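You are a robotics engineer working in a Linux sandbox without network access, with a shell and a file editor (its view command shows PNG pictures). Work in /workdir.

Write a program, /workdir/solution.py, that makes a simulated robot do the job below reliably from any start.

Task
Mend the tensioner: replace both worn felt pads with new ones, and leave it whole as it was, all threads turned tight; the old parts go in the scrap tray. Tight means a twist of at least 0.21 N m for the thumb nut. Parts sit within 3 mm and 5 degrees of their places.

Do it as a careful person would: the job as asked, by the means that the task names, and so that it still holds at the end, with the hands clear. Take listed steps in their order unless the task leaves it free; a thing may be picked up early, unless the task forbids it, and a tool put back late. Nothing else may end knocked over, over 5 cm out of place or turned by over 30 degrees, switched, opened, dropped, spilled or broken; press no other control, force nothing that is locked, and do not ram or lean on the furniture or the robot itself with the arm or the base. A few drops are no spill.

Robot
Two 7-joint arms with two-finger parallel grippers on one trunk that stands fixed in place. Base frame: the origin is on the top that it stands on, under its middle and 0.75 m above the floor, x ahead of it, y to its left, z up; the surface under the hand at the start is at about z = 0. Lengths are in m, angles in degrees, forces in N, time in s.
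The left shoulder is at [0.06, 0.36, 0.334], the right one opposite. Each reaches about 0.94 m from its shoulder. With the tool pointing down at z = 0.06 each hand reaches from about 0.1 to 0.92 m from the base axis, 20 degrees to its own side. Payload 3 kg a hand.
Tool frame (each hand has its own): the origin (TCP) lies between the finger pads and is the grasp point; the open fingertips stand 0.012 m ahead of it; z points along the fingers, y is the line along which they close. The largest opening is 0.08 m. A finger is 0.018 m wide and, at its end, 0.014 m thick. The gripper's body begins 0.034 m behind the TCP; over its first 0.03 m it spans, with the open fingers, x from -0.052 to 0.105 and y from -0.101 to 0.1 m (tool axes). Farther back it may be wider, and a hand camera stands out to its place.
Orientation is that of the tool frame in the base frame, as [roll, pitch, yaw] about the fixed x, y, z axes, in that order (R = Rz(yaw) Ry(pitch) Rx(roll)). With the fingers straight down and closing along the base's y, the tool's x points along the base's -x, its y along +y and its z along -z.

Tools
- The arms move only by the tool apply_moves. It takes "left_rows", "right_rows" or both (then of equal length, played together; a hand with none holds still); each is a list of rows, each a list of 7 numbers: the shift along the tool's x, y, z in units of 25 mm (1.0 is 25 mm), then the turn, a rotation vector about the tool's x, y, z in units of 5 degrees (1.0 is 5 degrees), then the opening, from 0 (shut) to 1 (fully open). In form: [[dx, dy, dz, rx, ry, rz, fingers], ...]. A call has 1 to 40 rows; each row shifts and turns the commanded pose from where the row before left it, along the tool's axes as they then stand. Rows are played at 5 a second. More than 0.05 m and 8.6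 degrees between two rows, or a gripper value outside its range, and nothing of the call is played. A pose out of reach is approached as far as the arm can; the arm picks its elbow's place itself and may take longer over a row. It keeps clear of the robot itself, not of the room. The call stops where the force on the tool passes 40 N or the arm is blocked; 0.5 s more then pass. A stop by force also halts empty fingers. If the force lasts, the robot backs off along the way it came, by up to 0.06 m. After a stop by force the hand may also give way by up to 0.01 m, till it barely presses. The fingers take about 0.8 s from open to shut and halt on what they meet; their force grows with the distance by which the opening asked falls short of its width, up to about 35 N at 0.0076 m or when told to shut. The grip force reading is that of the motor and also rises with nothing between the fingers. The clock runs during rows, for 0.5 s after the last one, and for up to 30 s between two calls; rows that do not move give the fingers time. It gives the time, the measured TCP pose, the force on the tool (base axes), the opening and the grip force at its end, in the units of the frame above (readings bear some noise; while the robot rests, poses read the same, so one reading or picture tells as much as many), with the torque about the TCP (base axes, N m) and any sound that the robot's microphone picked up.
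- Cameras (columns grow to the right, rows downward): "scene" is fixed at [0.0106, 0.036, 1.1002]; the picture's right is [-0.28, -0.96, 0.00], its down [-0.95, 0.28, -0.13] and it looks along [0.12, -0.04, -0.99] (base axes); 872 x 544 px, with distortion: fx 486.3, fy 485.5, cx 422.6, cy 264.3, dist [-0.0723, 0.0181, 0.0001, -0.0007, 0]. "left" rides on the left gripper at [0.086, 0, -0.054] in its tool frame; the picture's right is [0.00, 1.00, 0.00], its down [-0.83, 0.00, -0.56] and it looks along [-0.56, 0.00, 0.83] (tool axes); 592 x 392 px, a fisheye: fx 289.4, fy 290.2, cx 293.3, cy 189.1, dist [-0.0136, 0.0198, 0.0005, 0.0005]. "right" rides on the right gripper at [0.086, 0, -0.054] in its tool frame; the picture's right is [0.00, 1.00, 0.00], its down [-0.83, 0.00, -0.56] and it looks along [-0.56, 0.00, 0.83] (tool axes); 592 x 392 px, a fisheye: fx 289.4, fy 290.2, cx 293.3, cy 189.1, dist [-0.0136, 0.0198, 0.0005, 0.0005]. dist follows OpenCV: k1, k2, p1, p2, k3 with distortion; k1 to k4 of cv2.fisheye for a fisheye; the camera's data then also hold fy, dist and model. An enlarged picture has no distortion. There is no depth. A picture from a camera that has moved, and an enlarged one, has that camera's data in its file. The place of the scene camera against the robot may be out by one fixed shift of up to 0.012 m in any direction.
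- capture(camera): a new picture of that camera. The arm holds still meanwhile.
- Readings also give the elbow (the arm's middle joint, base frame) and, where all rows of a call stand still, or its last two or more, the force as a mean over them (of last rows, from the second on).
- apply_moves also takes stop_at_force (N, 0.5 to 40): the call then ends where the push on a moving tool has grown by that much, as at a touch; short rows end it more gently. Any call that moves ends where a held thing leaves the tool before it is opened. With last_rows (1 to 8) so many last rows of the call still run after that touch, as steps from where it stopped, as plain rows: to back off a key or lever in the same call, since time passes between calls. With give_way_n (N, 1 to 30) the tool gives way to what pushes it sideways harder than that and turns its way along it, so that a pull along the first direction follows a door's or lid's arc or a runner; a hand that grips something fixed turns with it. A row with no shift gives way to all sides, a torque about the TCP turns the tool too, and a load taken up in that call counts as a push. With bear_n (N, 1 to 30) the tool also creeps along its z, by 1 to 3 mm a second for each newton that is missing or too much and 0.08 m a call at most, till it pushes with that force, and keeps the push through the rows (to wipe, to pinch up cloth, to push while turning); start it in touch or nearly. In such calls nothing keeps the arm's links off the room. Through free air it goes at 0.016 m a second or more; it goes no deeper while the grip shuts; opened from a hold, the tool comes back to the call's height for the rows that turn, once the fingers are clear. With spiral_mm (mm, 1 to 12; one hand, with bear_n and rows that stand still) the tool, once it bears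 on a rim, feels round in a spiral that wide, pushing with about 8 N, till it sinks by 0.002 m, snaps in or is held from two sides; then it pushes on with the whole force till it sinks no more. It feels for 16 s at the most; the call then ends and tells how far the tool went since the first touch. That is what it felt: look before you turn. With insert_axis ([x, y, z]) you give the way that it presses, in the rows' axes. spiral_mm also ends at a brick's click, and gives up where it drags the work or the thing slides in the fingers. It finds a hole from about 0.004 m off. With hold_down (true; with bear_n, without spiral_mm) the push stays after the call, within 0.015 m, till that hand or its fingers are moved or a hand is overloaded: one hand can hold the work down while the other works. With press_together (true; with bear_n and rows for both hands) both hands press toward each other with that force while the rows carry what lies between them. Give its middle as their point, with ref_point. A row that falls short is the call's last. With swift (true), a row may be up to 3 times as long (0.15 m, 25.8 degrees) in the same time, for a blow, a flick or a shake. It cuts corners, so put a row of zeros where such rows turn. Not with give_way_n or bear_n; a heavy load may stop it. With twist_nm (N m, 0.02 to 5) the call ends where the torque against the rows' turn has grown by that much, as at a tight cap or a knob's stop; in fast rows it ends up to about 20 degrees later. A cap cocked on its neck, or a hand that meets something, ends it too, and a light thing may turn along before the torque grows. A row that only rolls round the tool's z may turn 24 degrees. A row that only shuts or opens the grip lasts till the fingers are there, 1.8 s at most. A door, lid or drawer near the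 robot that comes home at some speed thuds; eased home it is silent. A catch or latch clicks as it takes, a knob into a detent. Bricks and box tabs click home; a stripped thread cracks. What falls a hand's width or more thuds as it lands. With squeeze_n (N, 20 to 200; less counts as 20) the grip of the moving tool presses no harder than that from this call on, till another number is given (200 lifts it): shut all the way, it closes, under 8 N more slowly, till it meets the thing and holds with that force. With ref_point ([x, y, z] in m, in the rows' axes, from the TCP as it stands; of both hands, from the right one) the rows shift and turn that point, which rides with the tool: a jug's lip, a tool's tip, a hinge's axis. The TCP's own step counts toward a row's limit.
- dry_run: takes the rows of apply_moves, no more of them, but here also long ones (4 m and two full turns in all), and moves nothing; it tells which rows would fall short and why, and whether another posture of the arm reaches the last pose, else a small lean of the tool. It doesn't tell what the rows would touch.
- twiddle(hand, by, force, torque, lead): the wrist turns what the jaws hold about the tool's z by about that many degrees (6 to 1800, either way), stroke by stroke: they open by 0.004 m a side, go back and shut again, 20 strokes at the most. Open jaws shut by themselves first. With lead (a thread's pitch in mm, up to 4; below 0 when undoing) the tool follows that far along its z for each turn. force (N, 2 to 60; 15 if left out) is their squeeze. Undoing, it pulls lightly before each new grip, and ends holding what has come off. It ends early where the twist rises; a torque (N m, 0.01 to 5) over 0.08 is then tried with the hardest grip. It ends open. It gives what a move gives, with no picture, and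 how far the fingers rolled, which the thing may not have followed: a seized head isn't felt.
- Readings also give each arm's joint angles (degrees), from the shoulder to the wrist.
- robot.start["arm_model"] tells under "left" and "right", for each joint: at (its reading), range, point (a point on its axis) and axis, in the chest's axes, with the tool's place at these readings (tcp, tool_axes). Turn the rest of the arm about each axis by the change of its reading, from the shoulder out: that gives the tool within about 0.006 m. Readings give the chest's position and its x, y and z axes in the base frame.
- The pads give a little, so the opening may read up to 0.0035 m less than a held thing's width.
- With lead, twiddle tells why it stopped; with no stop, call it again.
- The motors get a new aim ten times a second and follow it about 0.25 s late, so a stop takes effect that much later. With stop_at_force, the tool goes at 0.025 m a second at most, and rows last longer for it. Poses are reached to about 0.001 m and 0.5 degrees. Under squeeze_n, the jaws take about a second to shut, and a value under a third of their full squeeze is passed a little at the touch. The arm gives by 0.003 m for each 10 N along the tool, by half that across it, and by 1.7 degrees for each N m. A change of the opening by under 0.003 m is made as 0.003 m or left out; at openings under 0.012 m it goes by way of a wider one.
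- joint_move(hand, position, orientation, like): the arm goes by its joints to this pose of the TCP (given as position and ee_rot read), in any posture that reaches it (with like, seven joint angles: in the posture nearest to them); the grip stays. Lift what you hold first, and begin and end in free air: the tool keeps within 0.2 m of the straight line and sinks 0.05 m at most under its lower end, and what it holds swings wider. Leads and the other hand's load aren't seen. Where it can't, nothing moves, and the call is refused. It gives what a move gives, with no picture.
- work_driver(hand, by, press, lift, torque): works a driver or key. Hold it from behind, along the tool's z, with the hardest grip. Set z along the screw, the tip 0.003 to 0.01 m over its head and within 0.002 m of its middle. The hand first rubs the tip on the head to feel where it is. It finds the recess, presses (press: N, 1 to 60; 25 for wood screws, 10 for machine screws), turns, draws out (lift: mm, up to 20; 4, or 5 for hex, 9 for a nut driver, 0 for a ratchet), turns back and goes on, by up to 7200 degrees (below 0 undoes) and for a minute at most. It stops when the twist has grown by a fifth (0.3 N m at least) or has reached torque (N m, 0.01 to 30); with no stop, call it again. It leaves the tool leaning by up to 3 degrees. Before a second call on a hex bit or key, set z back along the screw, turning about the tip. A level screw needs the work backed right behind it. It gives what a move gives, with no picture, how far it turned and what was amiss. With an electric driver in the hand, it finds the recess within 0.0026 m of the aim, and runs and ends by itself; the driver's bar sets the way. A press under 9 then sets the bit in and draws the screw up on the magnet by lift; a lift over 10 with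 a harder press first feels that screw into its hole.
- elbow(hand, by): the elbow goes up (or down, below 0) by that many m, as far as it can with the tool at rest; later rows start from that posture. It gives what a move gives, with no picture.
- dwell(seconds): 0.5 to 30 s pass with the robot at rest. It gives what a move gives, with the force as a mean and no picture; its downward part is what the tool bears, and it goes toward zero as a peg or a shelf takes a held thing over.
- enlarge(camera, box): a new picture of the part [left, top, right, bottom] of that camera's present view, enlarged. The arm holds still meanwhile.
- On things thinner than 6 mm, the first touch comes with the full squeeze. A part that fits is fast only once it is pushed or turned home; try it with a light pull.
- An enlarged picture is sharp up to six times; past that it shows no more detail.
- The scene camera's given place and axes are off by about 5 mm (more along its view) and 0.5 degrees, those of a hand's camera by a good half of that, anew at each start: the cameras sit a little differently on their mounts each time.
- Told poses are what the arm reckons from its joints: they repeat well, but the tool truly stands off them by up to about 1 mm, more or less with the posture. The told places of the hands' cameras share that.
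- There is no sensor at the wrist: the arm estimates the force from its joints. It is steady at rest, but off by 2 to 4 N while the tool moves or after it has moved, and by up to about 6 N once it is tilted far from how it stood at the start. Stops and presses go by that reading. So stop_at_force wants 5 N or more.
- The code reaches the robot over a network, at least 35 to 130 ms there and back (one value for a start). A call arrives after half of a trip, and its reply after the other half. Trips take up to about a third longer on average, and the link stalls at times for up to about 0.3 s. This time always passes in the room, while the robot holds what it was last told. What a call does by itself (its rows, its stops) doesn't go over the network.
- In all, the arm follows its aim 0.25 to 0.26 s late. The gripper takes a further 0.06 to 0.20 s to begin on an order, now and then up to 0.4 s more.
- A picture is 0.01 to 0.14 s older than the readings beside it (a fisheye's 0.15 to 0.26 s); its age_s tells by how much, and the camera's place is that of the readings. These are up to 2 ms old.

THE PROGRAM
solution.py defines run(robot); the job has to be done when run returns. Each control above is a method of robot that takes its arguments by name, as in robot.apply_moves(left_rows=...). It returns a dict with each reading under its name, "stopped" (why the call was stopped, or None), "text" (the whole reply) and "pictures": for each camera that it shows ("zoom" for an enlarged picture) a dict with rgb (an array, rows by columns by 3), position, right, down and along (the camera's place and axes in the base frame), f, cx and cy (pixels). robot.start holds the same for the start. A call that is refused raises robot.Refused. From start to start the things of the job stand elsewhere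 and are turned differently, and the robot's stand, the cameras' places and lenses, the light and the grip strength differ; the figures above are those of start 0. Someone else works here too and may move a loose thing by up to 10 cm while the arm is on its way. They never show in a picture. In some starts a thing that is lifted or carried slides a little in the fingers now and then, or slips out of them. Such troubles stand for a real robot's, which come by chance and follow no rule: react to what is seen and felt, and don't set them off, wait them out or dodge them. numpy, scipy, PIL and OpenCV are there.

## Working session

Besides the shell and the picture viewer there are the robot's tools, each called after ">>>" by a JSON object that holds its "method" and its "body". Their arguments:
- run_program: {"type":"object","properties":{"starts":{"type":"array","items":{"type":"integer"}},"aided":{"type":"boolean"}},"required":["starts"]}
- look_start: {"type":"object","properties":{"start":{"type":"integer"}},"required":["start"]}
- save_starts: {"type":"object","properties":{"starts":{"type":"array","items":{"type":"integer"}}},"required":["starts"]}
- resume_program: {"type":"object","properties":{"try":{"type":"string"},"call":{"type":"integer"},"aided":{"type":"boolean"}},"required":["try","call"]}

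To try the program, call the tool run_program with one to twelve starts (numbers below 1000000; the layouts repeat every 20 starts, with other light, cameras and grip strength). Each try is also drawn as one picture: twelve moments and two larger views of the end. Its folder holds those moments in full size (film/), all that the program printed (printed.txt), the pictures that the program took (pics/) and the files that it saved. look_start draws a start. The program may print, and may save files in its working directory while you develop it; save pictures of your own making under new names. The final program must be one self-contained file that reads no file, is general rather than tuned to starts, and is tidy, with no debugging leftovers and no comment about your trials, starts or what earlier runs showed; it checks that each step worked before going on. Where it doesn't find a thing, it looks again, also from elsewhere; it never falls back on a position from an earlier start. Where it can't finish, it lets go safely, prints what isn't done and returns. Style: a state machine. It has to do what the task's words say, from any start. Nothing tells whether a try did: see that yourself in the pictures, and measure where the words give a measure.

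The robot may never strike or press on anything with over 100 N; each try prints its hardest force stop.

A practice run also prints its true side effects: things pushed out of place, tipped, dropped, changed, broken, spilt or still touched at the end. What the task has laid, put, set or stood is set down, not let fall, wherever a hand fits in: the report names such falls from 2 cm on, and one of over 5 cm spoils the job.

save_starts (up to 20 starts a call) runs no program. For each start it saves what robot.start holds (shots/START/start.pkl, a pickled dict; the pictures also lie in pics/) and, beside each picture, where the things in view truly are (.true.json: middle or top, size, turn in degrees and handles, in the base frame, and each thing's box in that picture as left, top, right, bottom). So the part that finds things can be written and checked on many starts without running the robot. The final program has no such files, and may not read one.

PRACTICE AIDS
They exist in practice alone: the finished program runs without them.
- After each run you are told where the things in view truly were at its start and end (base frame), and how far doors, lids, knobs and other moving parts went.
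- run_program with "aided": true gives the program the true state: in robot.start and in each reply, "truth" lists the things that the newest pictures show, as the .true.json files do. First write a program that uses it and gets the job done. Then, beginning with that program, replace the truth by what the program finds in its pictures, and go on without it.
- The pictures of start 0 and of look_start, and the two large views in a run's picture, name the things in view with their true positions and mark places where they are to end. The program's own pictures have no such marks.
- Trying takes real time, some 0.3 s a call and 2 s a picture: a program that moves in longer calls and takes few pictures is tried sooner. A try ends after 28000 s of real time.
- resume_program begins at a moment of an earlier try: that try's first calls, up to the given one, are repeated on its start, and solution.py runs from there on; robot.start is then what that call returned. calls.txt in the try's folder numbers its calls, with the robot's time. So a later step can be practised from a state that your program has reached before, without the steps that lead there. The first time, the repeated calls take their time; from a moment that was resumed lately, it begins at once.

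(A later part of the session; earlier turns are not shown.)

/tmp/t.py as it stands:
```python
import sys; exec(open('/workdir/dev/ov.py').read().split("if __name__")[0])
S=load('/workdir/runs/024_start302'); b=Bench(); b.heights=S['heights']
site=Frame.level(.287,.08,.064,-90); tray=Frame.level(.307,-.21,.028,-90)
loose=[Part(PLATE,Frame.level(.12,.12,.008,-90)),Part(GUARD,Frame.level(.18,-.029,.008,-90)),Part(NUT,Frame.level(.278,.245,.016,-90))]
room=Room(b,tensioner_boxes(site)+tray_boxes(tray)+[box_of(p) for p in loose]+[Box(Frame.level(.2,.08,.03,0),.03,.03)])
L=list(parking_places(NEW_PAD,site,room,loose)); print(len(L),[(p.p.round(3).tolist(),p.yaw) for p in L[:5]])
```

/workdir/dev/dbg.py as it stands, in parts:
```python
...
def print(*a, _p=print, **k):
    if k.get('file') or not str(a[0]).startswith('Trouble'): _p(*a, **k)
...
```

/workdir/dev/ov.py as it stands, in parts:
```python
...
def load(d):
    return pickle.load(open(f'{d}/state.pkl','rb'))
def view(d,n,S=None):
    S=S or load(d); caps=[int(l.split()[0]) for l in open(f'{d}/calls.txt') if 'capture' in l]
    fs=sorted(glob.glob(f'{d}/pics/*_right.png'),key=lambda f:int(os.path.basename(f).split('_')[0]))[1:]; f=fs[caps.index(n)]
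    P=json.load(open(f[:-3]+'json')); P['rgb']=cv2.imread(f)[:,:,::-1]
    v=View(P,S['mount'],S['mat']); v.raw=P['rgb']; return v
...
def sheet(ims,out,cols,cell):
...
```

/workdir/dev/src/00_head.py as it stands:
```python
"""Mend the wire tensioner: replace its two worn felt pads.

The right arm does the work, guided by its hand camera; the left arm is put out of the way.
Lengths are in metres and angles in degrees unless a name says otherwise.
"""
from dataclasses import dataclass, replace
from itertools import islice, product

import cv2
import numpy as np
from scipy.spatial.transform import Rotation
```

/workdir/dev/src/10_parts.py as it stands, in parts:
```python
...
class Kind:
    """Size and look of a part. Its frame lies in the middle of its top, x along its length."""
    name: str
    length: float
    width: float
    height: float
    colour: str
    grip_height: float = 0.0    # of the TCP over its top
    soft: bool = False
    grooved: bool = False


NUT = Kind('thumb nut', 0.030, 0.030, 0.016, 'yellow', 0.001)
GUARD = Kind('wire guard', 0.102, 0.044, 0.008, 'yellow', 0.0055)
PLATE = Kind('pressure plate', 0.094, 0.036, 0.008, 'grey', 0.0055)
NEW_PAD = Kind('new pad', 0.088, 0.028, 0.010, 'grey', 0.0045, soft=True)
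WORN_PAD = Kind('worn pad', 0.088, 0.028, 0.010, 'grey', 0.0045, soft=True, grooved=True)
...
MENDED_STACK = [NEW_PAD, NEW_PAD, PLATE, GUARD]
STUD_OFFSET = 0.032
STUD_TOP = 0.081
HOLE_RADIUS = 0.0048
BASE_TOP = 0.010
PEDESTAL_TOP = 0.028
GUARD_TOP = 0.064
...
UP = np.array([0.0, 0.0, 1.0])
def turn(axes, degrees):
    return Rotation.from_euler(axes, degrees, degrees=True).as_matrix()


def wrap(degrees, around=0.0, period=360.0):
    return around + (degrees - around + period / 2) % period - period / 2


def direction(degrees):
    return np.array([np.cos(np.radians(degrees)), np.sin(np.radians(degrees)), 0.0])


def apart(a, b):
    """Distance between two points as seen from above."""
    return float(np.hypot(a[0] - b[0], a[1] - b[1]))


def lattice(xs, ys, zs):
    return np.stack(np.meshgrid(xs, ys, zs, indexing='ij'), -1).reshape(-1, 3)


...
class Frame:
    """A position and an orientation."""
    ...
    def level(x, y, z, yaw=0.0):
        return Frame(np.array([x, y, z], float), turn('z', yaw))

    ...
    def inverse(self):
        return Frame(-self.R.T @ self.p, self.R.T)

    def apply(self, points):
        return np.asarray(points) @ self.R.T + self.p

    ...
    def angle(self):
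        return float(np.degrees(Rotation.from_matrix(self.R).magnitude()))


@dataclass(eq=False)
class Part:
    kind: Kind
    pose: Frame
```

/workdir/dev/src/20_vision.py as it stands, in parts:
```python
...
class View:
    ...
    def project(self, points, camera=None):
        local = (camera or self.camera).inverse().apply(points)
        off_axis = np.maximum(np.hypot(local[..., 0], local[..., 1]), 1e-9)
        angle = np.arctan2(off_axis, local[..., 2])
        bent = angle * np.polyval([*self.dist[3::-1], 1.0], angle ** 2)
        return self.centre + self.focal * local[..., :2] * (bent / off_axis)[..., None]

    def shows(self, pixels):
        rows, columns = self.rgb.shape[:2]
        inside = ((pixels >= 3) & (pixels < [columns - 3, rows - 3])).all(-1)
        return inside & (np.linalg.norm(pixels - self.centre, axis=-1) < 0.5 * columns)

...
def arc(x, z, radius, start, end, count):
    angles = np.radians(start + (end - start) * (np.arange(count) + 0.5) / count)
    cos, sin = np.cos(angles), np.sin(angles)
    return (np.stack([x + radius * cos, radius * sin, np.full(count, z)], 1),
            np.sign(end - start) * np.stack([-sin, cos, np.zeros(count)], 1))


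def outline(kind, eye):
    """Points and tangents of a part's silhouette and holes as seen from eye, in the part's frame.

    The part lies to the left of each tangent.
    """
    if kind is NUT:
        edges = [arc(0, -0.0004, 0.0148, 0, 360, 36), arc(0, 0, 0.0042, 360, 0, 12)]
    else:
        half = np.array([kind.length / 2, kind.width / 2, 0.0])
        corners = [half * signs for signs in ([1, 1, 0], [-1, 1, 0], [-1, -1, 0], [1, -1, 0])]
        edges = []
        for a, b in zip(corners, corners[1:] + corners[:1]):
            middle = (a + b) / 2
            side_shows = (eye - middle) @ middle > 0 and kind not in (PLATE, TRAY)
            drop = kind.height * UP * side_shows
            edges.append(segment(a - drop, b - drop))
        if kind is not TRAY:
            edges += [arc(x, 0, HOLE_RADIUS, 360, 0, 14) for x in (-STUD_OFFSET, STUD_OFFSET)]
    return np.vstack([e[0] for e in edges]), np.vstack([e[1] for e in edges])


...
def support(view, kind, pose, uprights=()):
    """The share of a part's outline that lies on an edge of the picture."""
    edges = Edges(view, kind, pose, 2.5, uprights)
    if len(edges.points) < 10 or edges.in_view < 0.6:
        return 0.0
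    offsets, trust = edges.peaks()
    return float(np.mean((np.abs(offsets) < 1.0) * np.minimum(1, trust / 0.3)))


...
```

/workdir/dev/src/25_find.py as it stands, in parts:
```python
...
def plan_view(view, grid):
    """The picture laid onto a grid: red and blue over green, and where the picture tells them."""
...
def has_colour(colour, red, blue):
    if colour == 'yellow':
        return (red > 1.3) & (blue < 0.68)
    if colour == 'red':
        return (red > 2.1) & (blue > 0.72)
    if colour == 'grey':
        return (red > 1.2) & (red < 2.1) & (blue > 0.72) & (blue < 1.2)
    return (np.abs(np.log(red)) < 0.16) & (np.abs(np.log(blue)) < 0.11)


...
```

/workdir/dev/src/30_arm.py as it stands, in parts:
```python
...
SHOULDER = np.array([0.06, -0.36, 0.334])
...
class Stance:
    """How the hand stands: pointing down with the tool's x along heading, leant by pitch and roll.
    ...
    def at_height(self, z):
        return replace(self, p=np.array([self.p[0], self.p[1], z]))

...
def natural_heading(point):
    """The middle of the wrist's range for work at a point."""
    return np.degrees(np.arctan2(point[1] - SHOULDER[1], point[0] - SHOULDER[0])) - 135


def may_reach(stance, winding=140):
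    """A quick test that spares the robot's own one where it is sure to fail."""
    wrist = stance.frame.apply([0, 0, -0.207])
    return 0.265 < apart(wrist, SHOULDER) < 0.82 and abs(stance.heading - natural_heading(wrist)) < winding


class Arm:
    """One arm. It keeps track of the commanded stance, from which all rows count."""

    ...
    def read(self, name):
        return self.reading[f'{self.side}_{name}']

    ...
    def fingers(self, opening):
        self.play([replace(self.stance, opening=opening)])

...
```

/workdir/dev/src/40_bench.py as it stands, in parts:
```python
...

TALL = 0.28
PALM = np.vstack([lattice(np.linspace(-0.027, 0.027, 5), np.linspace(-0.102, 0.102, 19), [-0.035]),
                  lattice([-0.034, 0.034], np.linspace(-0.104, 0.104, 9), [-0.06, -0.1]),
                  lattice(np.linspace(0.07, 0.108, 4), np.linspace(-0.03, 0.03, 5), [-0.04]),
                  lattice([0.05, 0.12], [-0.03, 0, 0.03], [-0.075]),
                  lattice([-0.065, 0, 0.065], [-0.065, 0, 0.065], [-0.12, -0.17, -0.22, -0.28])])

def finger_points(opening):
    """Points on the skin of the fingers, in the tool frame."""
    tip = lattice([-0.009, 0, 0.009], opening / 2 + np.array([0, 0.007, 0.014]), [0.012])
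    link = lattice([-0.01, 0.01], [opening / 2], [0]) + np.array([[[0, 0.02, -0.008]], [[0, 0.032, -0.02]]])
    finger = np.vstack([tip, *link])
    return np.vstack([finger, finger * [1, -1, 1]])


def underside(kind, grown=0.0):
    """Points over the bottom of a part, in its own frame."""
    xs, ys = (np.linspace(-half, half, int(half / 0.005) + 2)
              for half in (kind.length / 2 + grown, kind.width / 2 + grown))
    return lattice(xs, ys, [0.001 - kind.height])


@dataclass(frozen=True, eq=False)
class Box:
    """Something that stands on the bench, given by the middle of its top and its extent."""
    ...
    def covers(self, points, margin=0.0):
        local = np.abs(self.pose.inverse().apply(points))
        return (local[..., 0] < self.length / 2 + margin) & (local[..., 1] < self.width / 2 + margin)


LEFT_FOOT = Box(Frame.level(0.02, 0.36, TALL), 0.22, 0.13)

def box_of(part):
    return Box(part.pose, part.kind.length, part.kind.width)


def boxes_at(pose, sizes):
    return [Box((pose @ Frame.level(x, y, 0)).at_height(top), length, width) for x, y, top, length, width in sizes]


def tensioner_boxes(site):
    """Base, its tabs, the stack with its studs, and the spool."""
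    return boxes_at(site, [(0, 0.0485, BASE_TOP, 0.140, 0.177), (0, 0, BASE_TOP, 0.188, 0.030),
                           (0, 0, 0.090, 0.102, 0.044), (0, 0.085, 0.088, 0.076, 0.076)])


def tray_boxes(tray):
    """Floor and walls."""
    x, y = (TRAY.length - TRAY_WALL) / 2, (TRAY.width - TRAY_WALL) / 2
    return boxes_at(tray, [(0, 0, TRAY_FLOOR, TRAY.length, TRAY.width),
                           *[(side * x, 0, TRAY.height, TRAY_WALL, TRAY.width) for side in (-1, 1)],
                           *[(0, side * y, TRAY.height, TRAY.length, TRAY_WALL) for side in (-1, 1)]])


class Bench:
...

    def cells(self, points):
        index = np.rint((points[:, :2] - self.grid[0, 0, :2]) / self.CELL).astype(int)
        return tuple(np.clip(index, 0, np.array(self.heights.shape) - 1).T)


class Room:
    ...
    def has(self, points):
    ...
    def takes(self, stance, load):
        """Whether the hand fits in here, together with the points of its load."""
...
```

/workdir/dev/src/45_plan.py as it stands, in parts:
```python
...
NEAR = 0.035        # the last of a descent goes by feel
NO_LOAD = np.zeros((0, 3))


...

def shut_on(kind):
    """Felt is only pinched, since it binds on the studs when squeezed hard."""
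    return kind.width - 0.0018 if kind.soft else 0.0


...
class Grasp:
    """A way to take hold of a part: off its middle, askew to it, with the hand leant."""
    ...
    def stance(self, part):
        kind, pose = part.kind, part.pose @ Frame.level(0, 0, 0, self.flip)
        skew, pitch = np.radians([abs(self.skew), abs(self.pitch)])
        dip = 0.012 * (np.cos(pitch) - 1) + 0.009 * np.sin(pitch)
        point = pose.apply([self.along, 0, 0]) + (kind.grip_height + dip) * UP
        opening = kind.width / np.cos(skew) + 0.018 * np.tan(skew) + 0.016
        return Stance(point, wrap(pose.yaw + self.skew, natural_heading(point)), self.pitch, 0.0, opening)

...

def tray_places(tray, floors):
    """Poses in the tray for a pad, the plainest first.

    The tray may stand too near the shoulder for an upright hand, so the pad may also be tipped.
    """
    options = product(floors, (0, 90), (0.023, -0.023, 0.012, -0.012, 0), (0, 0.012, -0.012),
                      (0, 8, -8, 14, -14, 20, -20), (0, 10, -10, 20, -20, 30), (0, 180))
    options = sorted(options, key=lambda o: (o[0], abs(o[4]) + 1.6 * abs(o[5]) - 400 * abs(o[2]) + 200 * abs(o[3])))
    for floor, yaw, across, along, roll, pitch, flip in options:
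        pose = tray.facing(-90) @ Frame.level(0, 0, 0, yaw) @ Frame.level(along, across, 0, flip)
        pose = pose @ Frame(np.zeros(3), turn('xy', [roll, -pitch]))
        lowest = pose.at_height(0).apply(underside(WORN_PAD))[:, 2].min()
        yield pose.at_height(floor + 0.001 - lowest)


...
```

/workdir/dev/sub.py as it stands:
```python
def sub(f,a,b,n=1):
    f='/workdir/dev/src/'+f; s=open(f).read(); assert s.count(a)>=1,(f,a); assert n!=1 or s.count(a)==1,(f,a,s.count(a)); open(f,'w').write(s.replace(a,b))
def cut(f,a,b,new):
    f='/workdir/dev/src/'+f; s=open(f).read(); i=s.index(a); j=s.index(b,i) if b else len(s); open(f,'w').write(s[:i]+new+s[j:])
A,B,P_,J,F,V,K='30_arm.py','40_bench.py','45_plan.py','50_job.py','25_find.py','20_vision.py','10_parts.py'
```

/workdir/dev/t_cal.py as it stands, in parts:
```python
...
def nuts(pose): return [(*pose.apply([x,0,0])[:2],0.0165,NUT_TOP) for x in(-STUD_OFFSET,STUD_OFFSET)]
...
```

```bash
cd /workdir; cat >> /tmp/t.py <<'E'
for xy in [(.48,-.25),(.46,-.2),(.2,.3),(.42,-.12)]:
    pose=Frame.level(*xy,.01,-90); a=Grasp().stance(Part(NEW_PAD,pose))
    print(xy,room.has(pose.apply(underside(NEW_PAD,.03))),may_reach(a),room.takes(a,NO_LOAD),room.heights[b.cells(pose.apply(underside(NEW_PAD,.03)))].max())
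print(np.unique(b.heights,return_counts=True))
E
python /tmp/t.py
```

```text
0 []
(0.48, -0.25) False True False 0.28
(0.46, -0.2) False True False 0.28
(0.2, 0.3) False True False 0.03
(0.42, -0.12) False True False 0.28
(array([0.  , 0.03, 0.06, 0.09, 0.13, 0.18, 0.28], dtype=float32), array([21081,   892,   948,   450,   223,   120, 18942]))
```

```bash
cd /workdir; python - <<'E'
import json
t=json.load(open('shots/0/pics/000_right.true.json')) if 0 else None
import glob
f=glob.glob('shots/0/**/*scene*.true.json',recursive=True)[0]; t=json.load(open(f))
for x in (t if isinstance(t,list) else t.get('things',t)): print(str(x)[:260])
E
cat > dev/src/27_locate.py <<'E'
# ---------------------------------------------------------------------------------------------
# Seeing a part that has fallen, however it lies
# ---------------------------------------------------------------------------------------------

def wire_frame(kind):
    """Points and tangents along all of a part's edges, and the normals of the two faces at each."""
    edges = []
    if kind is NUT:
        circles = [(0, -0.0004, 0.015, 1, 20), (0, 0.0004 - NUT_KNURL, 0.015, -1, 20), (0, 0, 0.0042, 1, 8),
                   (0, -NUT.height, 0.008, -1, 12), (0, -NUT.height, 0.0046, -1, 8)]
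    else:
        circles = [(x, z, HOLE_RADIUS, face, 6)
                   for x in (-STUD_OFFSET, STUD_OFFSET) for z, face in ((0, 1), (-kind.height, -1))]
        half, axes = np.array([kind.length, kind.width, kind.height]) / 2, np.eye(3)
        for (axis, count), one, other in product(((0, 9), (1, 4), (2, 1)), (-1, 1), (-1, 1)):
            one, other = one * axes[axis - 1], other * axes[axis - 2]
            edges += [((along * axes[axis] + one + other - UP) * half, axes[axis], one, other)
                      for along in np.linspace(-1, 1, 2 * count + 1)[1::2]]
    for x, z, radius, face, count in circles:
        edges += [(point, tangent, face * UP, np.cross(tangent, UP) if radius > 0.01 else face * UP)
                  for point, tangent in zip(*arc(x, z, radius, 0, 360, count))]
    return np.float32(edges).transpose(1, 0, 2)


def flesh(kind):
    """Points spread through a part's body."""
    if kind is NUT:
        return np.vstack([arc(0, z, 0.011, 0, 360, 6)[0] for z in (-0.002, 0.002 - NUT_KNURL)])
    half = np.array([kind.length / 2 - 0.004, kind.width / 2 - 0.004, 0.0])
    return lattice(np.linspace(-1, 1, 6), (-1, 1), [0]) * half - kind.height / 2 * UP


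def edge_maps(view):
    """For each of eight directions, how clear an edge runs that way through each pixel."""
    red, green, blue = np.log(view.rgb + 12).transpose(2, 0, 1)
    shades = np.stack([green, 1.5 * (red - green), blue - green], -1)
    du, dv = (cv2.Sobel(shades, -1, *order) / 8 for order in ((1, 0), (0, 1)))
    doubled = ((du + 1j * dv) ** 2).sum(-1)
    size, across = np.sqrt(np.abs(doubled)), np.angle(doubled) / 2
    v, u = np.indices(size.shape, np.float32)
    beside = [cv2.remap(size, u + side * np.cos(across), v + side * np.sin(across), cv2.INTER_LINEAR)
              for side in (-1, 1)]
    worth = (size >= np.maximum(*beside)) * size ** 2 / (size ** 2 + 0.03 ** 2)
    return np.stack([worth * np.sin(across - k * np.pi / 8) ** 8 for k in range(8)], -1).astype(np.float32)


class Search:
    """Finds the pose of a part near a spot from several pictures, by breeding ever better guesses."""
    CELL, RADIUS, TOP = 0.003, 0.15, 0.12

    def __init__(self, views, kind, spot, boxes):
        self.views, self.kind, self.random = views, kind, np.random.default_rng(0)
        self.edges = [edge_maps(view) for view in views]
        xs, ys = (np.arange(middle - self.RADIUS, middle + self.RADIUS, self.CELL) for middle in spot[:2])
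        self.cells = lattice(xs, ys, np.arange(self.CELL / 2, self.TOP, self.CELL)).reshape(len(xs), len(ys), -1, 3)
        votes = np.zeros(self.cells.shape[:3])
        for view in views:
            red, blue, told = plan_view(view, self.cells)
            votes += told * (1.0 * has_colour(kind.colour, red, blue) - 1.5 * has_colour('mat', red, blue))
        for box in boxes:
            votes[box.covers(self.cells) & (self.cells[..., 2] < box.pose.p[2] - 0.001)] = -9
        self.filled = np.pad(np.clip(votes / max(2, len(views) - 1), 0, 1), 1)

    def colour_score(self, places, turns):
        points = flesh(self.kind) @ turns.transpose(0, 2, 1) + places[:, None]
        index = np.rint((points - self.cells[0, 0, 0]) / self.CELL).astype(int) + 1
        return self.filled[tuple(np.clip(index, 0, np.array(self.filled.shape) - 1).transpose(2, 0, 1))].mean(1)

    def edge_score(self, places, turns, maps):
        """How well the edges that show of each guess lie on those of the better pictures."""
        points, tangents, one, other = wire_frame(self.kind)[:, None] @ np.float32(turns).transpose(0, 2, 1)
        points, scores = points + np.float32(places)[:, None], []
        for view, edges in zip(self.views, maps):
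            sight = np.float32(view.camera.p) - points
            sight /= np.linalg.norm(sight, axis=-1, keepdims=True)
            seen = np.maximum((sight * one).sum(-1), (sight * other).sum(-1)) > 0.15
            pixels = view.project(points)
            along = view.project(points + 0.001 * tangents) - pixels
            way = np.rint(np.arctan2(along[..., 1], along[..., 0]) * 8 / np.pi).astype(int) % 8
            inside = view.shows(pixels)
            u, v = (np.rint(pixels).astype(int) * inside[..., None]).transpose(2, 0, 1)
            scores.append((edges[v, u, way] * inside * seen).sum(1) / (seen.sum(1) + 1))
        return np.sort(scores, axis=0)[-3:].mean(0)

    def first_guesses(self, count):
        """Poses round the cells that have the part's colour: level, upside down, or anyhow."""
        weights = self.filled[1:-1, 1:-1, 1:-1].ravel() ** 4 + 1e-12
        middles = self.cells.reshape(-1, 3)[self.random.choice(len(weights), count, p=weights / weights.sum())]
        angles = self.random.uniform(-180, 180, (count, 3))
        angles[:, :2] *= [1, 0.3] * self.random.choice([0, 0.2, 1], (count, 1))
        angles[:, 0] += self.random.choice([0, 180], count)
        turns = turn('xyz', angles)
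        return middles + self.random.normal(0, self.CELL / 2, (count, 3)) - turns @ flesh(self.kind).mean(0), turns

    def run(self):
        """The best pose, and how sure it is."""
        places, turns = self.first_guesses(300_000)
        best = np.argsort(-self.colour_score(places, turns) + self.random.uniform(0, 0.2, len(places)))[:15_000]
        places, turns, middle = places[best], turns[best], flesh(self.kind).mean(0)
        for blur, parents in ((4, 600), (3, 300), (2.5, 150), (2, 80), (1.5, 40), (1.2, 20), (1, 10), (1, 5)):
            maps = [np.minimum(1, cv2.GaussianBlur(edges, (0, 0), blur) * 2.5 * blur) for edges in self.edges]
            scores = self.edge_score(places, turns, maps) * (0.5 + 0.5 * self.colour_score(places, turns))
            order = np.argsort(-scores)[:parents]
            pose, sureness = Frame(places[order[0]], turns[order[0]]), float(scores[order[0]])
            order = np.resize(order, 3000)
            noise = self.random.normal(0, 1, (len(order), 6)) * self.random.uniform(0, 0.0007 * blur, (len(order), 1))
            noise[:parents] = 0
            middles = places[order] + turns[order] @ middle + noise[:, :3]
            swing = 2 * noise[:, 3:] / [self.kind.width, self.kind.length, self.kind.length]
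            turns = turns[order] @ Rotation.from_rotvec(swing).as_matrix()
            places = middles - turns @ middle
        return pose, sureness


E
cd dev/src; python - <<'E'
exec(open('../sub.py').read())
sub(K,"HOLE_RADIUS = 0.0048\n","HOLE_RADIUS = 0.0048\nNUT_KNURL = 0.012       # the height of a nut without the boss under it\n")
E
cat > /tmp/t.py <<'E'
import sys,time; exec(open('/workdir/dev/ov.py').read().split("if __name__")[0])
def wdraw(v,kind,pose,s=4,pad=18):
    pts,tan,a,b=wire_frame(kind); P=pose.apply(pts); sight=v.camera.p-P; sight/=np.linalg.norm(sight,axis=1,keepdims=True)
    seen=np.maximum((sight*(a@pose.R.T)).sum(1),(sight*(b@pose.R.T)).sum(1))>.15; px=v.project(P[seen])
    im=cv2.resize(v.raw[:,:,::-1],None,fx=s,fy=s,interpolation=cv2.INTER_CUBIC).copy()
    for p in px: cv2.circle(im,tuple(((p+.5)*s-.5).round().astype(int).tolist()),2,(255,0,0),-1)
    m=(px.min(0)+px.max(0))/2; h=np.ptp(px,axis=0).max()/2+pad; a=np.maximum((m-h)*s,0).astype(int); b=np.maximum(((m+h)*s).astype(int),a+5)
    o=im[a[1]:b[1],a[0]:b[0]]; return o if o.size else np.zeros((9,9,3),np.uint8)
if __name__=='__main__':
  ims=[]
  for d,ns,spot,site,ex in [('303',(114,125,133,137),(.227,-.048),(.287,-.02),[Box(Frame.level(.193,-.045,.016),.03,.03)]),('306',(115,),(.268,.172),(.287,.18),[])]:
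    vs=[view('/workdir/runs/024_start'+d,n) for n in ns]; s=Frame.level(*site,.064,-90)
    t=time.time(); S=Search(vs,NUT,spot,ex+boxes_at(s,[(0,.0485,.01,.14,.177),(0,0,.064,.102,.044)])); pose,sure=S.run()
    print(d,pose.apply([0,0,-.008]).round(4),pose.R[:,2].round(2),np.degrees(np.arccos(pose.R[2,2])),sure,time.time()-t)
    ims+=[(wdraw(v,NUT,pose),f'{d} {n}') for v,n in zip(vs,ns)]
  sheet(ims,'/tmp/m.png',5,280)
E
rm -f /tmp/m.png; python /tmp/t.py
```

```text
{'name': 'felt pad', 'centre': [0.059, 0.227, 0.005], 'size': [0.088, 0.028, 0.01], 'yaw': -160.0, 'tilt': 0, 'foot_top_z': [0.0, 0.01], 'box': [316, 305, 349, 345]}
{'name': 'felt pad', 'centre': [0.285, 0.264, 0.005], 'size': [0.088, 0.028, 0.01], 'yaw': -146.0, 'tilt': 0, 'foot_top_z': [0.0, 0.01], 'box': [273, 216, 310, 250]}
{'name': 'pressure plate', 'centre': [0.287, 0.08, 0.052], 'size': [0.094, 0.036, 0.008], 'yaw': -90.0, 'tilt': 0, 'foot_top_z': [0.048, 0.056]}
{'name': 'wire guard', 'centre': [0.287, 0.08, 0.06], 'size': [0.102, 0.044, 0.008], 'yaw': -90.0, 'tilt': 0, 'foot_top_z': [0.056, 0.064], 'box': [340, 188, 392, 220]}
{'name': 'thumb nut', 'centre': [0.287, 0.112, 0.072], 'size': [0.03, 0.03, 0.016], 'yaw': -90.0, 'tilt': 0, 'foot_top_z': [0.064, 0.08], 'box': [344, 199, 358, 214]}
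{'name': 'thumb nut', 'centre': [0.287, 0.048, 0.072], 'size': [0.03, 0.03, 0.016], 'yaw': -90.0, 'tilt': 0, 'foot_top_z': [0.064, 0.08], 'box': [372, 191, 387, 206]}
{'name': 'worn felt pad', 'centre': [0.287, 0.08, 0.033], 'size': [0.088, 0.028, 0.01], 'yaw': -90.0, 'tilt': 0, 'foot_top_z': [0.028, 0.038]}
{'name': 'worn felt pad', 'centre': [0.287, 0.08, 0.043], 'size': [0.088, 0.028, 0.01], 'yaw': -90.0, 'tilt': 0, 'foot_top_z': [0.038, 0.048]}
{'name': 'scrap tray', 'top': [0.307, -0.21, 0.004], 'size': [0.144, 0.124], 'yaw': -90.0}
{'name': 'leaflet', 'centre': [0.542, 0.116, 0.133], 'size': [0.42, 0.193, 0.265], 'yaw': -90.0, 'tilt': 0, 'foot_top_z': [0.0, 0.265], 'box': [182, -2, 423, 176]}
{'name': 'stock carton', 'centre': [0.647, -0.44, 0.05], 'size': [0.17, 0.12, 0.1], 'yaw': -87.0, 'tilt': 0, 'foot_top_z': [0.0, 0.1], 'box': [494, -29, 590, 48]}
303 [ 0.2367 -0.0476  0.0139] [-0.82  0.07  0.57] 55.16994054381814 0.6350288073482195 4.523151159286499
306 [0.4053 0.1154 0.0978] [-0.6   0.03 -0.8 ] 143.1151486821547 0.4841642660253188 1.6566052436828613
```

View /tmp/m.png

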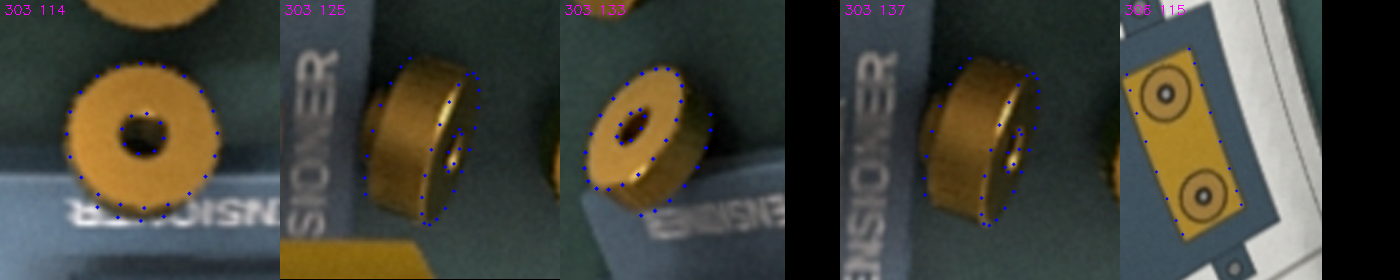

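```bash
cd /workdir; cat > /tmp/t2.py <<'E'
import sys,time; exec(open('/workdir/dev/ov.py').read().split("if __name__")[0])
d='/workdir/runs/024_start303'; S=load(d)
caps=[int(l.split()[0]) for l in open(f'{d}/calls.txt') if 'capture' in l]
ns=[n for n in caps if n<260][1:]
vs=[view(d,n,S) for n in ns]; print(ns)
ms=[cv2.GaussianBlur(edge_maps(v),(0,0),1)*2.5 for v in vs]
def score(a,b,use=None):
    pts=np.linspace(a,b,20); t=(np.array(b)-a); t/=np.linalg.norm(t); out=[]
    for v,m,n in zip(vs,ms,ns):
        if use and n not in use: continue
        px=v.project(pts); al=v.project(pts+.001*t)-px; k=np.rint(np.arctan2(al[:,1],al[:,0])*8/np.pi).astype(int)%8; ins=v.shows(px); u,w=(np.rint(px).astype(int)*ins[:,None]).T
        out.append((m[w,u,k]*ins).mean())
    return np.mean(out)
X,Y=.287,-.02
def scan(name,f,r1,r2,use=None):
    R=[(score(*f(a,z),use),a,z) for a in r1 for z in r2]; R.sort(reverse=True); print(name,[(round(s,2),round(a*1000,1),round(z*1000,1)) for s,a,z in R[:5]])
zs=np.arange(.004,.024,.0005)
scan('front',lambda a,z:([X+a,Y-.06,z],[X+a,Y+.06,z]),np.arange(-.046,-.034,.0005),zs)
scan('side-',lambda a,z:([X+.03,Y+a,z],[X+.11,Y+a,z]),np.arange(-.076,-.064,.0005),zs)
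scan('tab',lambda a,z:([X-.01,Y+a,z],[X+.01,Y+a,z]),np.arange(-.10,-.088,.0005),np.arange(0.001,.02,.0005))
late=[n for n in ns if n>195]
scan('pedestal side',lambda a,z:([X+a,Y-.04,z],[X+a,Y+.04,z]),np.arange(-.026,-.01,.0005),[.028],late)
scan('pedestal end',lambda a,z:([X-.012,Y+a,z],[X+.012,Y+a,z]),np.arange(-.056,-.038,.0005),[.028],late)
E
python /tmp/t2.py
```

```text
[9, 12, 15, 18, 21, 58, 105, 114, 118, 125, 133, 137, 145, 153, 157, 174, 180, 184, 195, 201, 205, 208, 221, 225, 233, 237, 240, 252]
front [(np.float32(0.37), np.float64(-40.5), np.float64(11.5)), (np.float32(0.36), np.float64(-41.0), np.float64(10.5)), (np.float32(0.36), np.float64(-41.0), np.float64(10.0)), (np.float32(0.36), np.float64(-40.5), np.float64(11.0)), (np.float32(0.36), np.float64(-40.5), np.float64(12.0))]
side- [(np.float32(0.58), np.float64(-70.0), np.float64(11.0)), (np.float32(0.58), np.float64(-70.0), np.float64(11.5)), (np.float32(0.55), np.float64(-70.0), np.float64(10.5)), (np.float32(0.54), np.float64(-70.0), np.float64(12.0)), (np.float32(0.53), np.float64(-70.5), np.float64(11.5))]
tab [(np.float32(0.33), np.float64(-91.5), np.float64(5.0)), (np.float32(0.32), np.float64(-91.5), np.float64(4.5)), (np.float32(0.31), np.float64(-91.5), np.float64(5.5)), (np.float32(0.31), np.float64(-92.0), np.float64(4.5)), (np.float32(0.31), np.float64(-92.0), np.float64(5.0))]
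pedestal side [(np.float32(0.12), np.float64(-11.0), 28.0), (np.float32(0.12), np.float64(-11.5), 28.0), (np.float32(0.08), np.float64(-24.5), 28.0), (np.float32(0.07), np.float64(-25.0), 28.0), (np.float32(0.07), np.float64(-10.5), 28.0)]
pedestal end [(np.float32(0.35), np.float64(-45.0), 28.0), (np.float32(0.26), np.float64(-45.5), 28.0), (np.float32(0.24), np.float64(-44.5), 28.0), (np.float32(0.18), np.float64(-49.0), 28.0), (np.float32(0.15), np.float64(-49.5), 28.0)]
```

```bash
cd /workdir/dev/src; cp -r ../src ../src_v1; python - <<'E'
exec(open('../sub.py').read())
L='27_locate.py'
# ---- parts
sub(K,"    grip_height: float = 0.0    # of the TCP over its top\n    soft: bool = False\n    grooved: bool = False\n",
'''    grip_height: float = 0.0    # of the TCP over its top
    boss: float = 0.0           # how much of the height is a boss under its body
    soft: bool = False
    grooved: bool = False

    @property
    def middle(self):
        return np.array([0.0, 0.0, (self.boss - self.height) / 2])
''')
sub(K,"'yellow', 0.001)","'yellow', 0.001, boss=0.005)")
sub(K,"NUT_KNURL = 0.012       # the height of a nut without the boss under it\n","")
sub(K,"BASE_TOP = 0.010","BASE_TOP = 0.012")
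cut(K,"@dataclass(eq=False)\nclass Part:",None,'''@dataclass(eq=False)
class Part:
    kind: Kind
    pose: Frame

    @property
    def middle(self):
        return self.pose.apply(self.kind.middle)

    @property
    def tilt(self):
        return float(np.degrees(np.arccos(np.clip(self.pose.R[2, 2], -1, 1))))

    @property
    def is_level(self):
        return self.tilt < 1 or self.tilt > 179

    @property
    def lies_on_mat(self):
        """Flat and the right way up."""
        return self.tilt < 1 and abs(self.pose.p[2] - self.kind.height) < 0.002

    @property
    def bearing(self):
        """Which way a bar points as seen from above, or which way a nut is tipped."""
        x, y, _ = self.pose.R[:, 2 if self.kind is NUT and not self.is_level else 0]
        return float(np.degrees(np.arctan2(y, x)))

    def slope(self, heading):
        """How far the part is tipped up toward a heading."""
        ahead = direction(heading)
        if self.kind is NUT:
            return float(np.degrees(np.arctan2(-self.pose.R[:, 2] @ ahead, self.pose.R[2, 2])))
        return wrap(float(np.degrees(np.arctan2(self.pose.R[2, 0], self.pose.R[:, 0] @ ahead))), 0, 180)

    @staticmethod
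    def lying(kind, middle, heading, slope=0.0):
        orientation = turn('yz', [-slope, heading])
        return Part(kind, Frame(middle - orientation @ kind.middle, orientation))


''')
# ---- vision
sub(V,"arc(0, -0.0004, 0.0148, 0, 360, 36)","arc(0, -0.0003, 0.015, 0, 360, 36)")
sub(V,"    return float(np.mean((np.abs(offsets) < 1.0) * np.minimum(1, trust / 0.3)))",
"""    tolerance = max(1.0, 0.0005 * view.focal[0] / np.linalg.norm(view.camera.p - pose.p))
    return float(np.mean((np.abs(offsets) < tolerance) * np.minimum(1, trust / 0.3)))""")
sub(F,"(red > 1.3) & (blue < 0.68)","(red > 1.12) & (blue < 0.68)")
sub(L,"0.0004 - NUT_KNURL","0.0004 + NUT.boss - NUT.height")
sub(L,"arc(0, z, 0.011, 0, 360, 6)[0] for z in (-0.002, 0.002 - NUT_KNURL)])","arc(0, z, 0.011, 0, 360, 6)[0] for z in (-0.002, -0.009)])")
sub(L,"* half - kind.height / 2 * UP","* half + kind.middle")
sub(L,"def __init__(self, views, kind, spot, boxes):","def __init__(self, views, kind, spot, room):")
sub(L,"""        for box in boxes:
            votes[box.covers(self.cells) & (self.cells[..., 2] < box.pose.p[2] - 0.001)] = -9
""","""        votes[room.is_solid(self.cells)] = 0
""")
sub(L,"- turns @ flesh(self.kind).mean(0), turns","- turns @ self.kind.middle, turns")
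sub(L,"turns[best], flesh(self.kind).mean(0)","turns[best], self.kind.middle")
sub(L,"""        return pose, sureness
""","""        return pose, sureness


def at_rest(kind, pose):
    \"\"\"The part in a pose that was found, made level and laid on the mat if it nearly is.\"\"\"
    part = Part(kind, pose)
    if kind is not NUT and part.tilt > 90:      # bars are alike on both faces
        part = Part(kind, pose @ Frame(2 * kind.middle, turn('x', 180)))
    slope = wrap(0, part.tilt, 180)
    if abs(part.tilt - slope) > (9 if kind is NUT else 3.5):
        return part
    part = Part.lying(kind, part.middle, -90 if kind is NUT else part.bearing, slope)
    return Part(kind, part.pose.at_height(kind.height)) if abs(part.pose.p[2] - kind.height) < 0.003 else part
""")
# ---- arm
sub(A,"""    wrist = stance.frame.apply([0, 0, -0.207])
    return 0.265 < apart(wrist, SHOULDER) < 0.82 and abs(stance.heading - natural_heading(wrist)) < winding
""","""    wrist = stance.frame.apply([0, 0, -0.207])
    wound = stance.heading - natural_heading(wrist)
    if wrist[2] < 0.17 and abs(wound + 45) > 50:    # a low wrist clears the bench only pointing inward
        return False
    return 0.265 < apart(wrist, SHOULDER) < 0.82 and abs(wound) < winding
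""")
# ---- bench
cut(B,"def underside(","@dataclass(frozen=True, eq=False)\nclass Box",'''def footprint(kind, grown=0.0):
    """Points over the bottom of a rectangle round a part, in the part's frame."""
    xs, ys = (np.linspace(-half, half, int(half / 0.005) + 2)
              for half in (kind.length / 2 + grown, kind.width / 2 + grown))
    return lattice(xs, ys, [-kind.height])


def skin(kind):
    """Points over a part's surface, in its own frame."""
    if kind is NUT:
        rings = (0, 0.015), (NUT.boss - NUT.height, 0.015), (-NUT.height, 0.008)
        return np.vstack([arc(0, z, radius, 0, 360, 16)[0] for z, radius in rings])
    return np.vstack([footprint(kind), footprint(kind) + kind.height * UP])


''')
cut(B,"def box_of(","def boxes_at(",'''def box_of(part):
    frame = Frame.level(*part.middle[:2], 0, part.bearing)
    points = (frame.inverse() @ part.pose).apply(skin(part.kind))
    return Box(frame.at_height(points[:, 2].max()), *2 * np.abs(points[:, :2]).max(0))


''')
cut(B,"def tensioner_boxes(","def tray_boxes(",'''def tensioner_boxes(site, stack=MENDED_STACK, with_nuts=(True, True)):
    """Base, its tabs, spool, pedestal, the parts of the stack, and the studs or their nuts."""
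    sizes = [(0, 0.0485, BASE_TOP, 0.140, 0.177), (0, 0, 0.008, 0.186, 0.030),
             (0, 0.085, 0.088, 0.076, 0.076), (0, 0, PEDESTAL_TOP, 0.090, 0.030)]
    for kind in stack:
        sizes.append((0, 0, sizes[-1][2] + kind.height, kind.length, kind.width))
    for x, with_nut in zip((STUD_OFFSET, -STUD_OFFSET), with_nuts):
        sizes.append((x, 0, 0.09, NUT.width, NUT.width) if with_nut else (x, 0, STUD_TOP, 0.008, 0.008))
    return boxes_at(site, sizes)


''')
cut(B,"    def cells(self, points):",None,'''    def clear(self, box):
        """Forget a low thing that has been taken away."""
        self.heights[box.covers(self.grid, 0.02) & (self.heights < 0.07)] = 0

    def cells(self, points):
        index = np.rint((points[..., :2] - self.grid[0, 0, :2]) / self.CELL).astype(int)
        return tuple(np.moveaxis(np.clip(index, 0, np.array(self.heights.shape) - 1), -1, 0))


class Room:
    """The free space over a bench on which these boxes stand; ignored ones are about to be moved."""

    def __init__(self, bench, boxes, ignored=()):
        self.bench, self.boxes = bench, boxes
        heights = bench.heights.copy()
        for box in [*boxes, *ignored]:
            heights[box.covers(bench.grid, 0.018)] = 0
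        by_robot = LEFT_FOOT.covers(bench.grid, 0.07) | (bench.grid[..., 0] < -0.02)
        heights[by_robot] = 0       # the arm keeps clear of the robot by itself
        heights[LEFT_FOOT.covers(bench.grid)] = TALL
        heights = cv2.morphologyEx(heights, cv2.MORPH_OPEN, np.ones((3, 3)))
        self.heights = cv2.dilate(heights, np.ones((3, 3)))

    def has(self, points, margin=0.004):
        if (points[:, 2] < self.heights[self.bench.cells(points)]).any():
            return False
        for box in self.boxes:
            low = points[points[:, 2] < box.pose.p[2]]
            if len(low) and box.covers(low, margin).any():
                return False
        return True

    def takes(self, stance, load=NO_LOAD):
        """Whether the hand fits in here, together with the points of its load."""
        tool = stance.frame
        return (self.has(tool.apply(PALM) - PALM_CLEARANCE * UP)
                and self.has(tool.apply(finger_points(stance.opening)) - FINGER_CLEARANCE * UP, 0.002)
                and self.has(tool.apply(load) + 0.004 * UP))

    def is_solid(self, points):
        """Which points lie within a box or something tall."""
        solid = self.heights[self.bench.cells(points)] > 0.1
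        for box in self.boxes:
            solid |= box.covers(points) & (points[..., 2] < box.pose.p[2] - 0.001)
        return solid

    def lies_open(self, kind, pose):
        """Whether there is room round a part, as there is not round a picture of one."""
        rim = footprint(kind, 0.018)
        rim = rim[~Box(Frame.level(0, 0, 0), kind.length, kind.width).covers(rim, 0.012)]
        return np.mean(self.heights[self.bench.cells(pose.apply(rim))] < 0.07) > 0.7

    def openness(self, height):
        """For each cell, the distance to the nearest thing that is taller than this."""
        free = self.heights < height
        for box in self.boxes:
            free &= ~box.covers(self.bench.grid) | (box.pose.p[2] < height)
        return cv2.distanceTransform(np.uint8(free), cv2.DIST_L2, 5) * self.bench.CELL


''')
sub(B,"TALL = 0.28\n","TALL = 0.28\nPALM_CLEARANCE, FINGER_CLEARANCE = 0.006, 0.001\nNO_LOAD = np.zeros((0, 3))\n")
sub(B,"lattice(np.linspace(0.07, 0.108, 4), np.linspace(-0.03, 0.03, 5), [-0.04]),","lattice(np.linspace(0.07, 0.105, 4), np.linspace(-0.03, 0.03, 5), [-0.041]),")
sub(B,"[-0.12, -0.17, -0.22, -0.28])])","[-0.12, -0.17, -0.22, -0.29])])")
# ---- plan
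sub(P_,"NO_LOAD = np.zeros((0, 3))\n","LEAST_PITCH, MOST_PITCH = -25, 60\n")
cut(P_,"def shut_on(","def tray_places(",'''def pinch(kind):
    """Felt is only pinched, since it binds on the studs when squeezed hard."""
    return kind.width - 0.0018


@dataclass(frozen=True)
class Grasp:
    """A way to take hold of a part: off its middle, askew to it, with the hand leant."""
    along: float = 0.0
    skew: float = 0.0
    pitch: float = 0.0
    flip: float = 0.0
    depth: float = 0.0      # lower than on a part that lies flat
    play: float = 0.016     # between the open fingers and the part

    def offset(self, part, heading):
        """From the part's middle to the point between the fingers."""
        slope = np.radians(part.slope(part.bearing + self.flip))
        return self.along * (np.cos(slope) * direction(heading) + np.sin(slope) * UP)

    def stance(self, part):
        kind, bearing = part.kind, part.bearing + self.flip
        skew, pitch = np.radians([abs(self.skew), abs(self.pitch)])
        dip = 0.012 * (np.cos(pitch) - 1) + 0.009 * np.sin(pitch)
        rise = kind.grip_height - kind.middle[2] + dip - self.depth
        point = part.middle + self.offset(part, bearing) + rise * UP
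        opening = kind.width / np.cos(skew) + 0.018 * np.tan(skew) + self.play
        return Stance(point, wrap(bearing + self.skew, natural_heading(point)), self.pitch, 0.0, opening)

    def hold(self, part):
        """The part's frame in the tool frame once the fingers have shut and squared it."""
        stance, bearing = self.stance(part), part.bearing + self.flip
        shift = self.offset(part, bearing) - self.offset(part, stance.heading) * np.cos(np.radians(self.skew / 1.5))
        return stance.frame.inverse() @ Part.lying(part.kind, part.middle + shift, stance.heading,
                                                   part.slope(bearing)).pose

    def bites(self, kind):
        """Whether the fingers can close on both long sides of a part."""
        skew = np.radians(abs(self.skew))
        spread = (kind.width / 2 + 0.009 * np.sin(skew)) * np.tan(skew) + 0.009 * np.cos(skew)
        return kind is NUT or abs(self.along) + spread < kind.length / 2 + 0.001

    def awkwardness(self, part):
        left = righted(part.kind, part.slope(part.bearing + self.flip) - self.pitch)
        depth = abs(self.depth - (0 if part.is_level else 0.005))
        return (abs(self.along) / 0.012 + abs(self.skew) / 12 + abs(self.pitch) / 8 + self.flip / 400
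                + depth / 0.002 + (0.016 - self.play) / 0.004 + abs(left) / 2)


def righted(kind, lean):
    """The slope at which to set down a part that slopes by lean in an upright hand.

    The hand cannot lean far enough to right a nut that is upside down, but it can stand it on its rim.
    """
    for aim, slack in ((0, 25), (90, 12), (-90, 12), (180, 25)) if kind is NUT else ((0, 90),):
        slope = wrap(lean + np.clip(wrap(aim - lean), LEAST_PITCH, MOST_PITCH))
        if abs(wrap(slope - aim)) <= slack:
            return slope
    return lean


def grasps(part):
    """All ways to take a part that lies loose, the plainest first."""
    if part.kind is NUT:
        alongs, skews, flips = [0], [0], range(0, 360, 15)
        if not part.is_level:
            skews, flips = (0, 12, -12), (0, 180)
    else:
        alongs, skews = (0, 0.012, -0.012, 0.024, -0.024, 0.035, -0.035), (0, 15, -15, 30, -30, 45, -45)
        flips = (0, 180) if part.tilt < 55 else ()
    depths, plays = ([0], [0.016]) if part.lies_on_mat else ((0.005, 0.002, 0, -0.002, -0.004), (0.016, 0.008))
    options = product(alongs, skews, (0, 10, -10, 19, -19, LEAST_PITCH, 30, 40), flips, depths, plays)
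    biting = [grasp for grasp in starmap(Grasp, options) if grasp.bites(part.kind)]
    return sorted(biting, key=lambda grasp: grasp.awkwardness(part))


def shoves(part, room):
    """Strokes of the shut fingers, as (start, end), that push a part toward the open; the best first."""
    box, body, openness = box_of(part), part.pose.apply(skin(part.kind)) + 0.003 * UP, room.openness(0.005)
    pushes = []
    for way in range(0, 360, 30) if body[:, 2].min() < 0.02 else ():
        ahead = direction(part.bearing + way)
        if all(room.has(body + distance * ahead, -0.002) for distance in (0.02, 0.035, 0.05)):
            behind = 1 / np.max(np.abs(direction(way)[:2]) / [box.length / 2, box.width / 2])
            gain = openness[room.bench.cells(body + 0.05 * ahead)].min()
            pushes.append((gain - 0.015 * (way % 90 > 0), ahead, behind))
    for _, ahead, behind in sorted(pushes, key=lambda push: -push[0]):
        for z, pitch, heading in product((0.017, 0.028), (0, -15, 15, 30), range(0, 360, 20)):
            back = np.array([*part.middle[:2], z]) - behind * ahead
            start = Stance(back - 0.024 * ahead, wrap(heading, natural_heading(back)), pitch, 0.0, 0.0)
            if z - 0.008 < box.pose.p[2] and not box.covers(start.frame.apply(finger_points(0)), 0.002).any():
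                yield start, replace(start, p=back + 0.038 * ahead)


def parking_places(kind, yaws, site, room, others):
    """Poses on the bare mat from which a part is easily taken again.

    The best lie near the tensioner, but in the open and away from the other loose parts.
    """
    spots = lattice(np.arange(0.12, 0.6, 0.015), np.arange(-0.45, 0.4, 0.015), [kind.height])
    spots = spots[[0.34 < apart(spot, SHOULDER) < 0.68 for spot in spots]]
    cost = np.linalg.norm(spots - site.p, axis=1) - 2.5 * np.minimum(0.17, room.openness(0.1)[room.bench.cells(spots)])
    for part in others:
        wish = 0.16 if part.kind is NEW_PAD else 0.08
        cost += 2 * np.maximum(0, wish - np.linalg.norm(spots - part.pose.p, axis=1))
    for elbow_room, spot, yaw in product((0.03, 0.01), spots[np.argsort(cost)], yaws):
        pose = Frame.level(*spot, yaw)
        again = Grasp().stance(Part(kind, pose))
        if room.has(pose.apply(footprint(kind, elbow_room)) + 0.001 * UP) and may_reach(again) and all(
                room.takes(replace(again, p=again.p + 0.4 * elbow_room * direction(way))) for way in (0, 90, 180, 270)):
            yield pose


''')
sub(P_,"lowest = pose.at_height(0).apply(underside(WORN_PAD))[:, 2].min()\n        yield pose.at_height(floor + 0.001 - lowest)","yield pose.at_height(floor - pose.at_height(0).apply(skin(WORN_PAD))[:, 2].min())")
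sub('00_head.py',"islice, product","islice, product, starmap")
E
grep -n "underside\|shut_on\|NO_LOAD" *.py
```

```text
40_bench.py:7:NO_LOAD = np.zeros((0, 3))
40_bench.py:128:    def takes(self, stance, load=NO_LOAD):
50_job.py:339:        return bool(Box(self.tray, TRAY.length, TRAY.width).covers(pose.apply(underside(WORN_PAD))).all())
50_job.py:436:        load = NO_LOAD if self.held is None else self.hold.apply(underside(self.held))
50_job.py:474:            self.arm.fingers(shut_on(kind))
50_job.py:478:            self.arm.fingers(shut_on(kind))
50_job.py:497:        self.arm.move(replace(hover_over(goal), opening=shut_on(kind)), shift=0.02)
```

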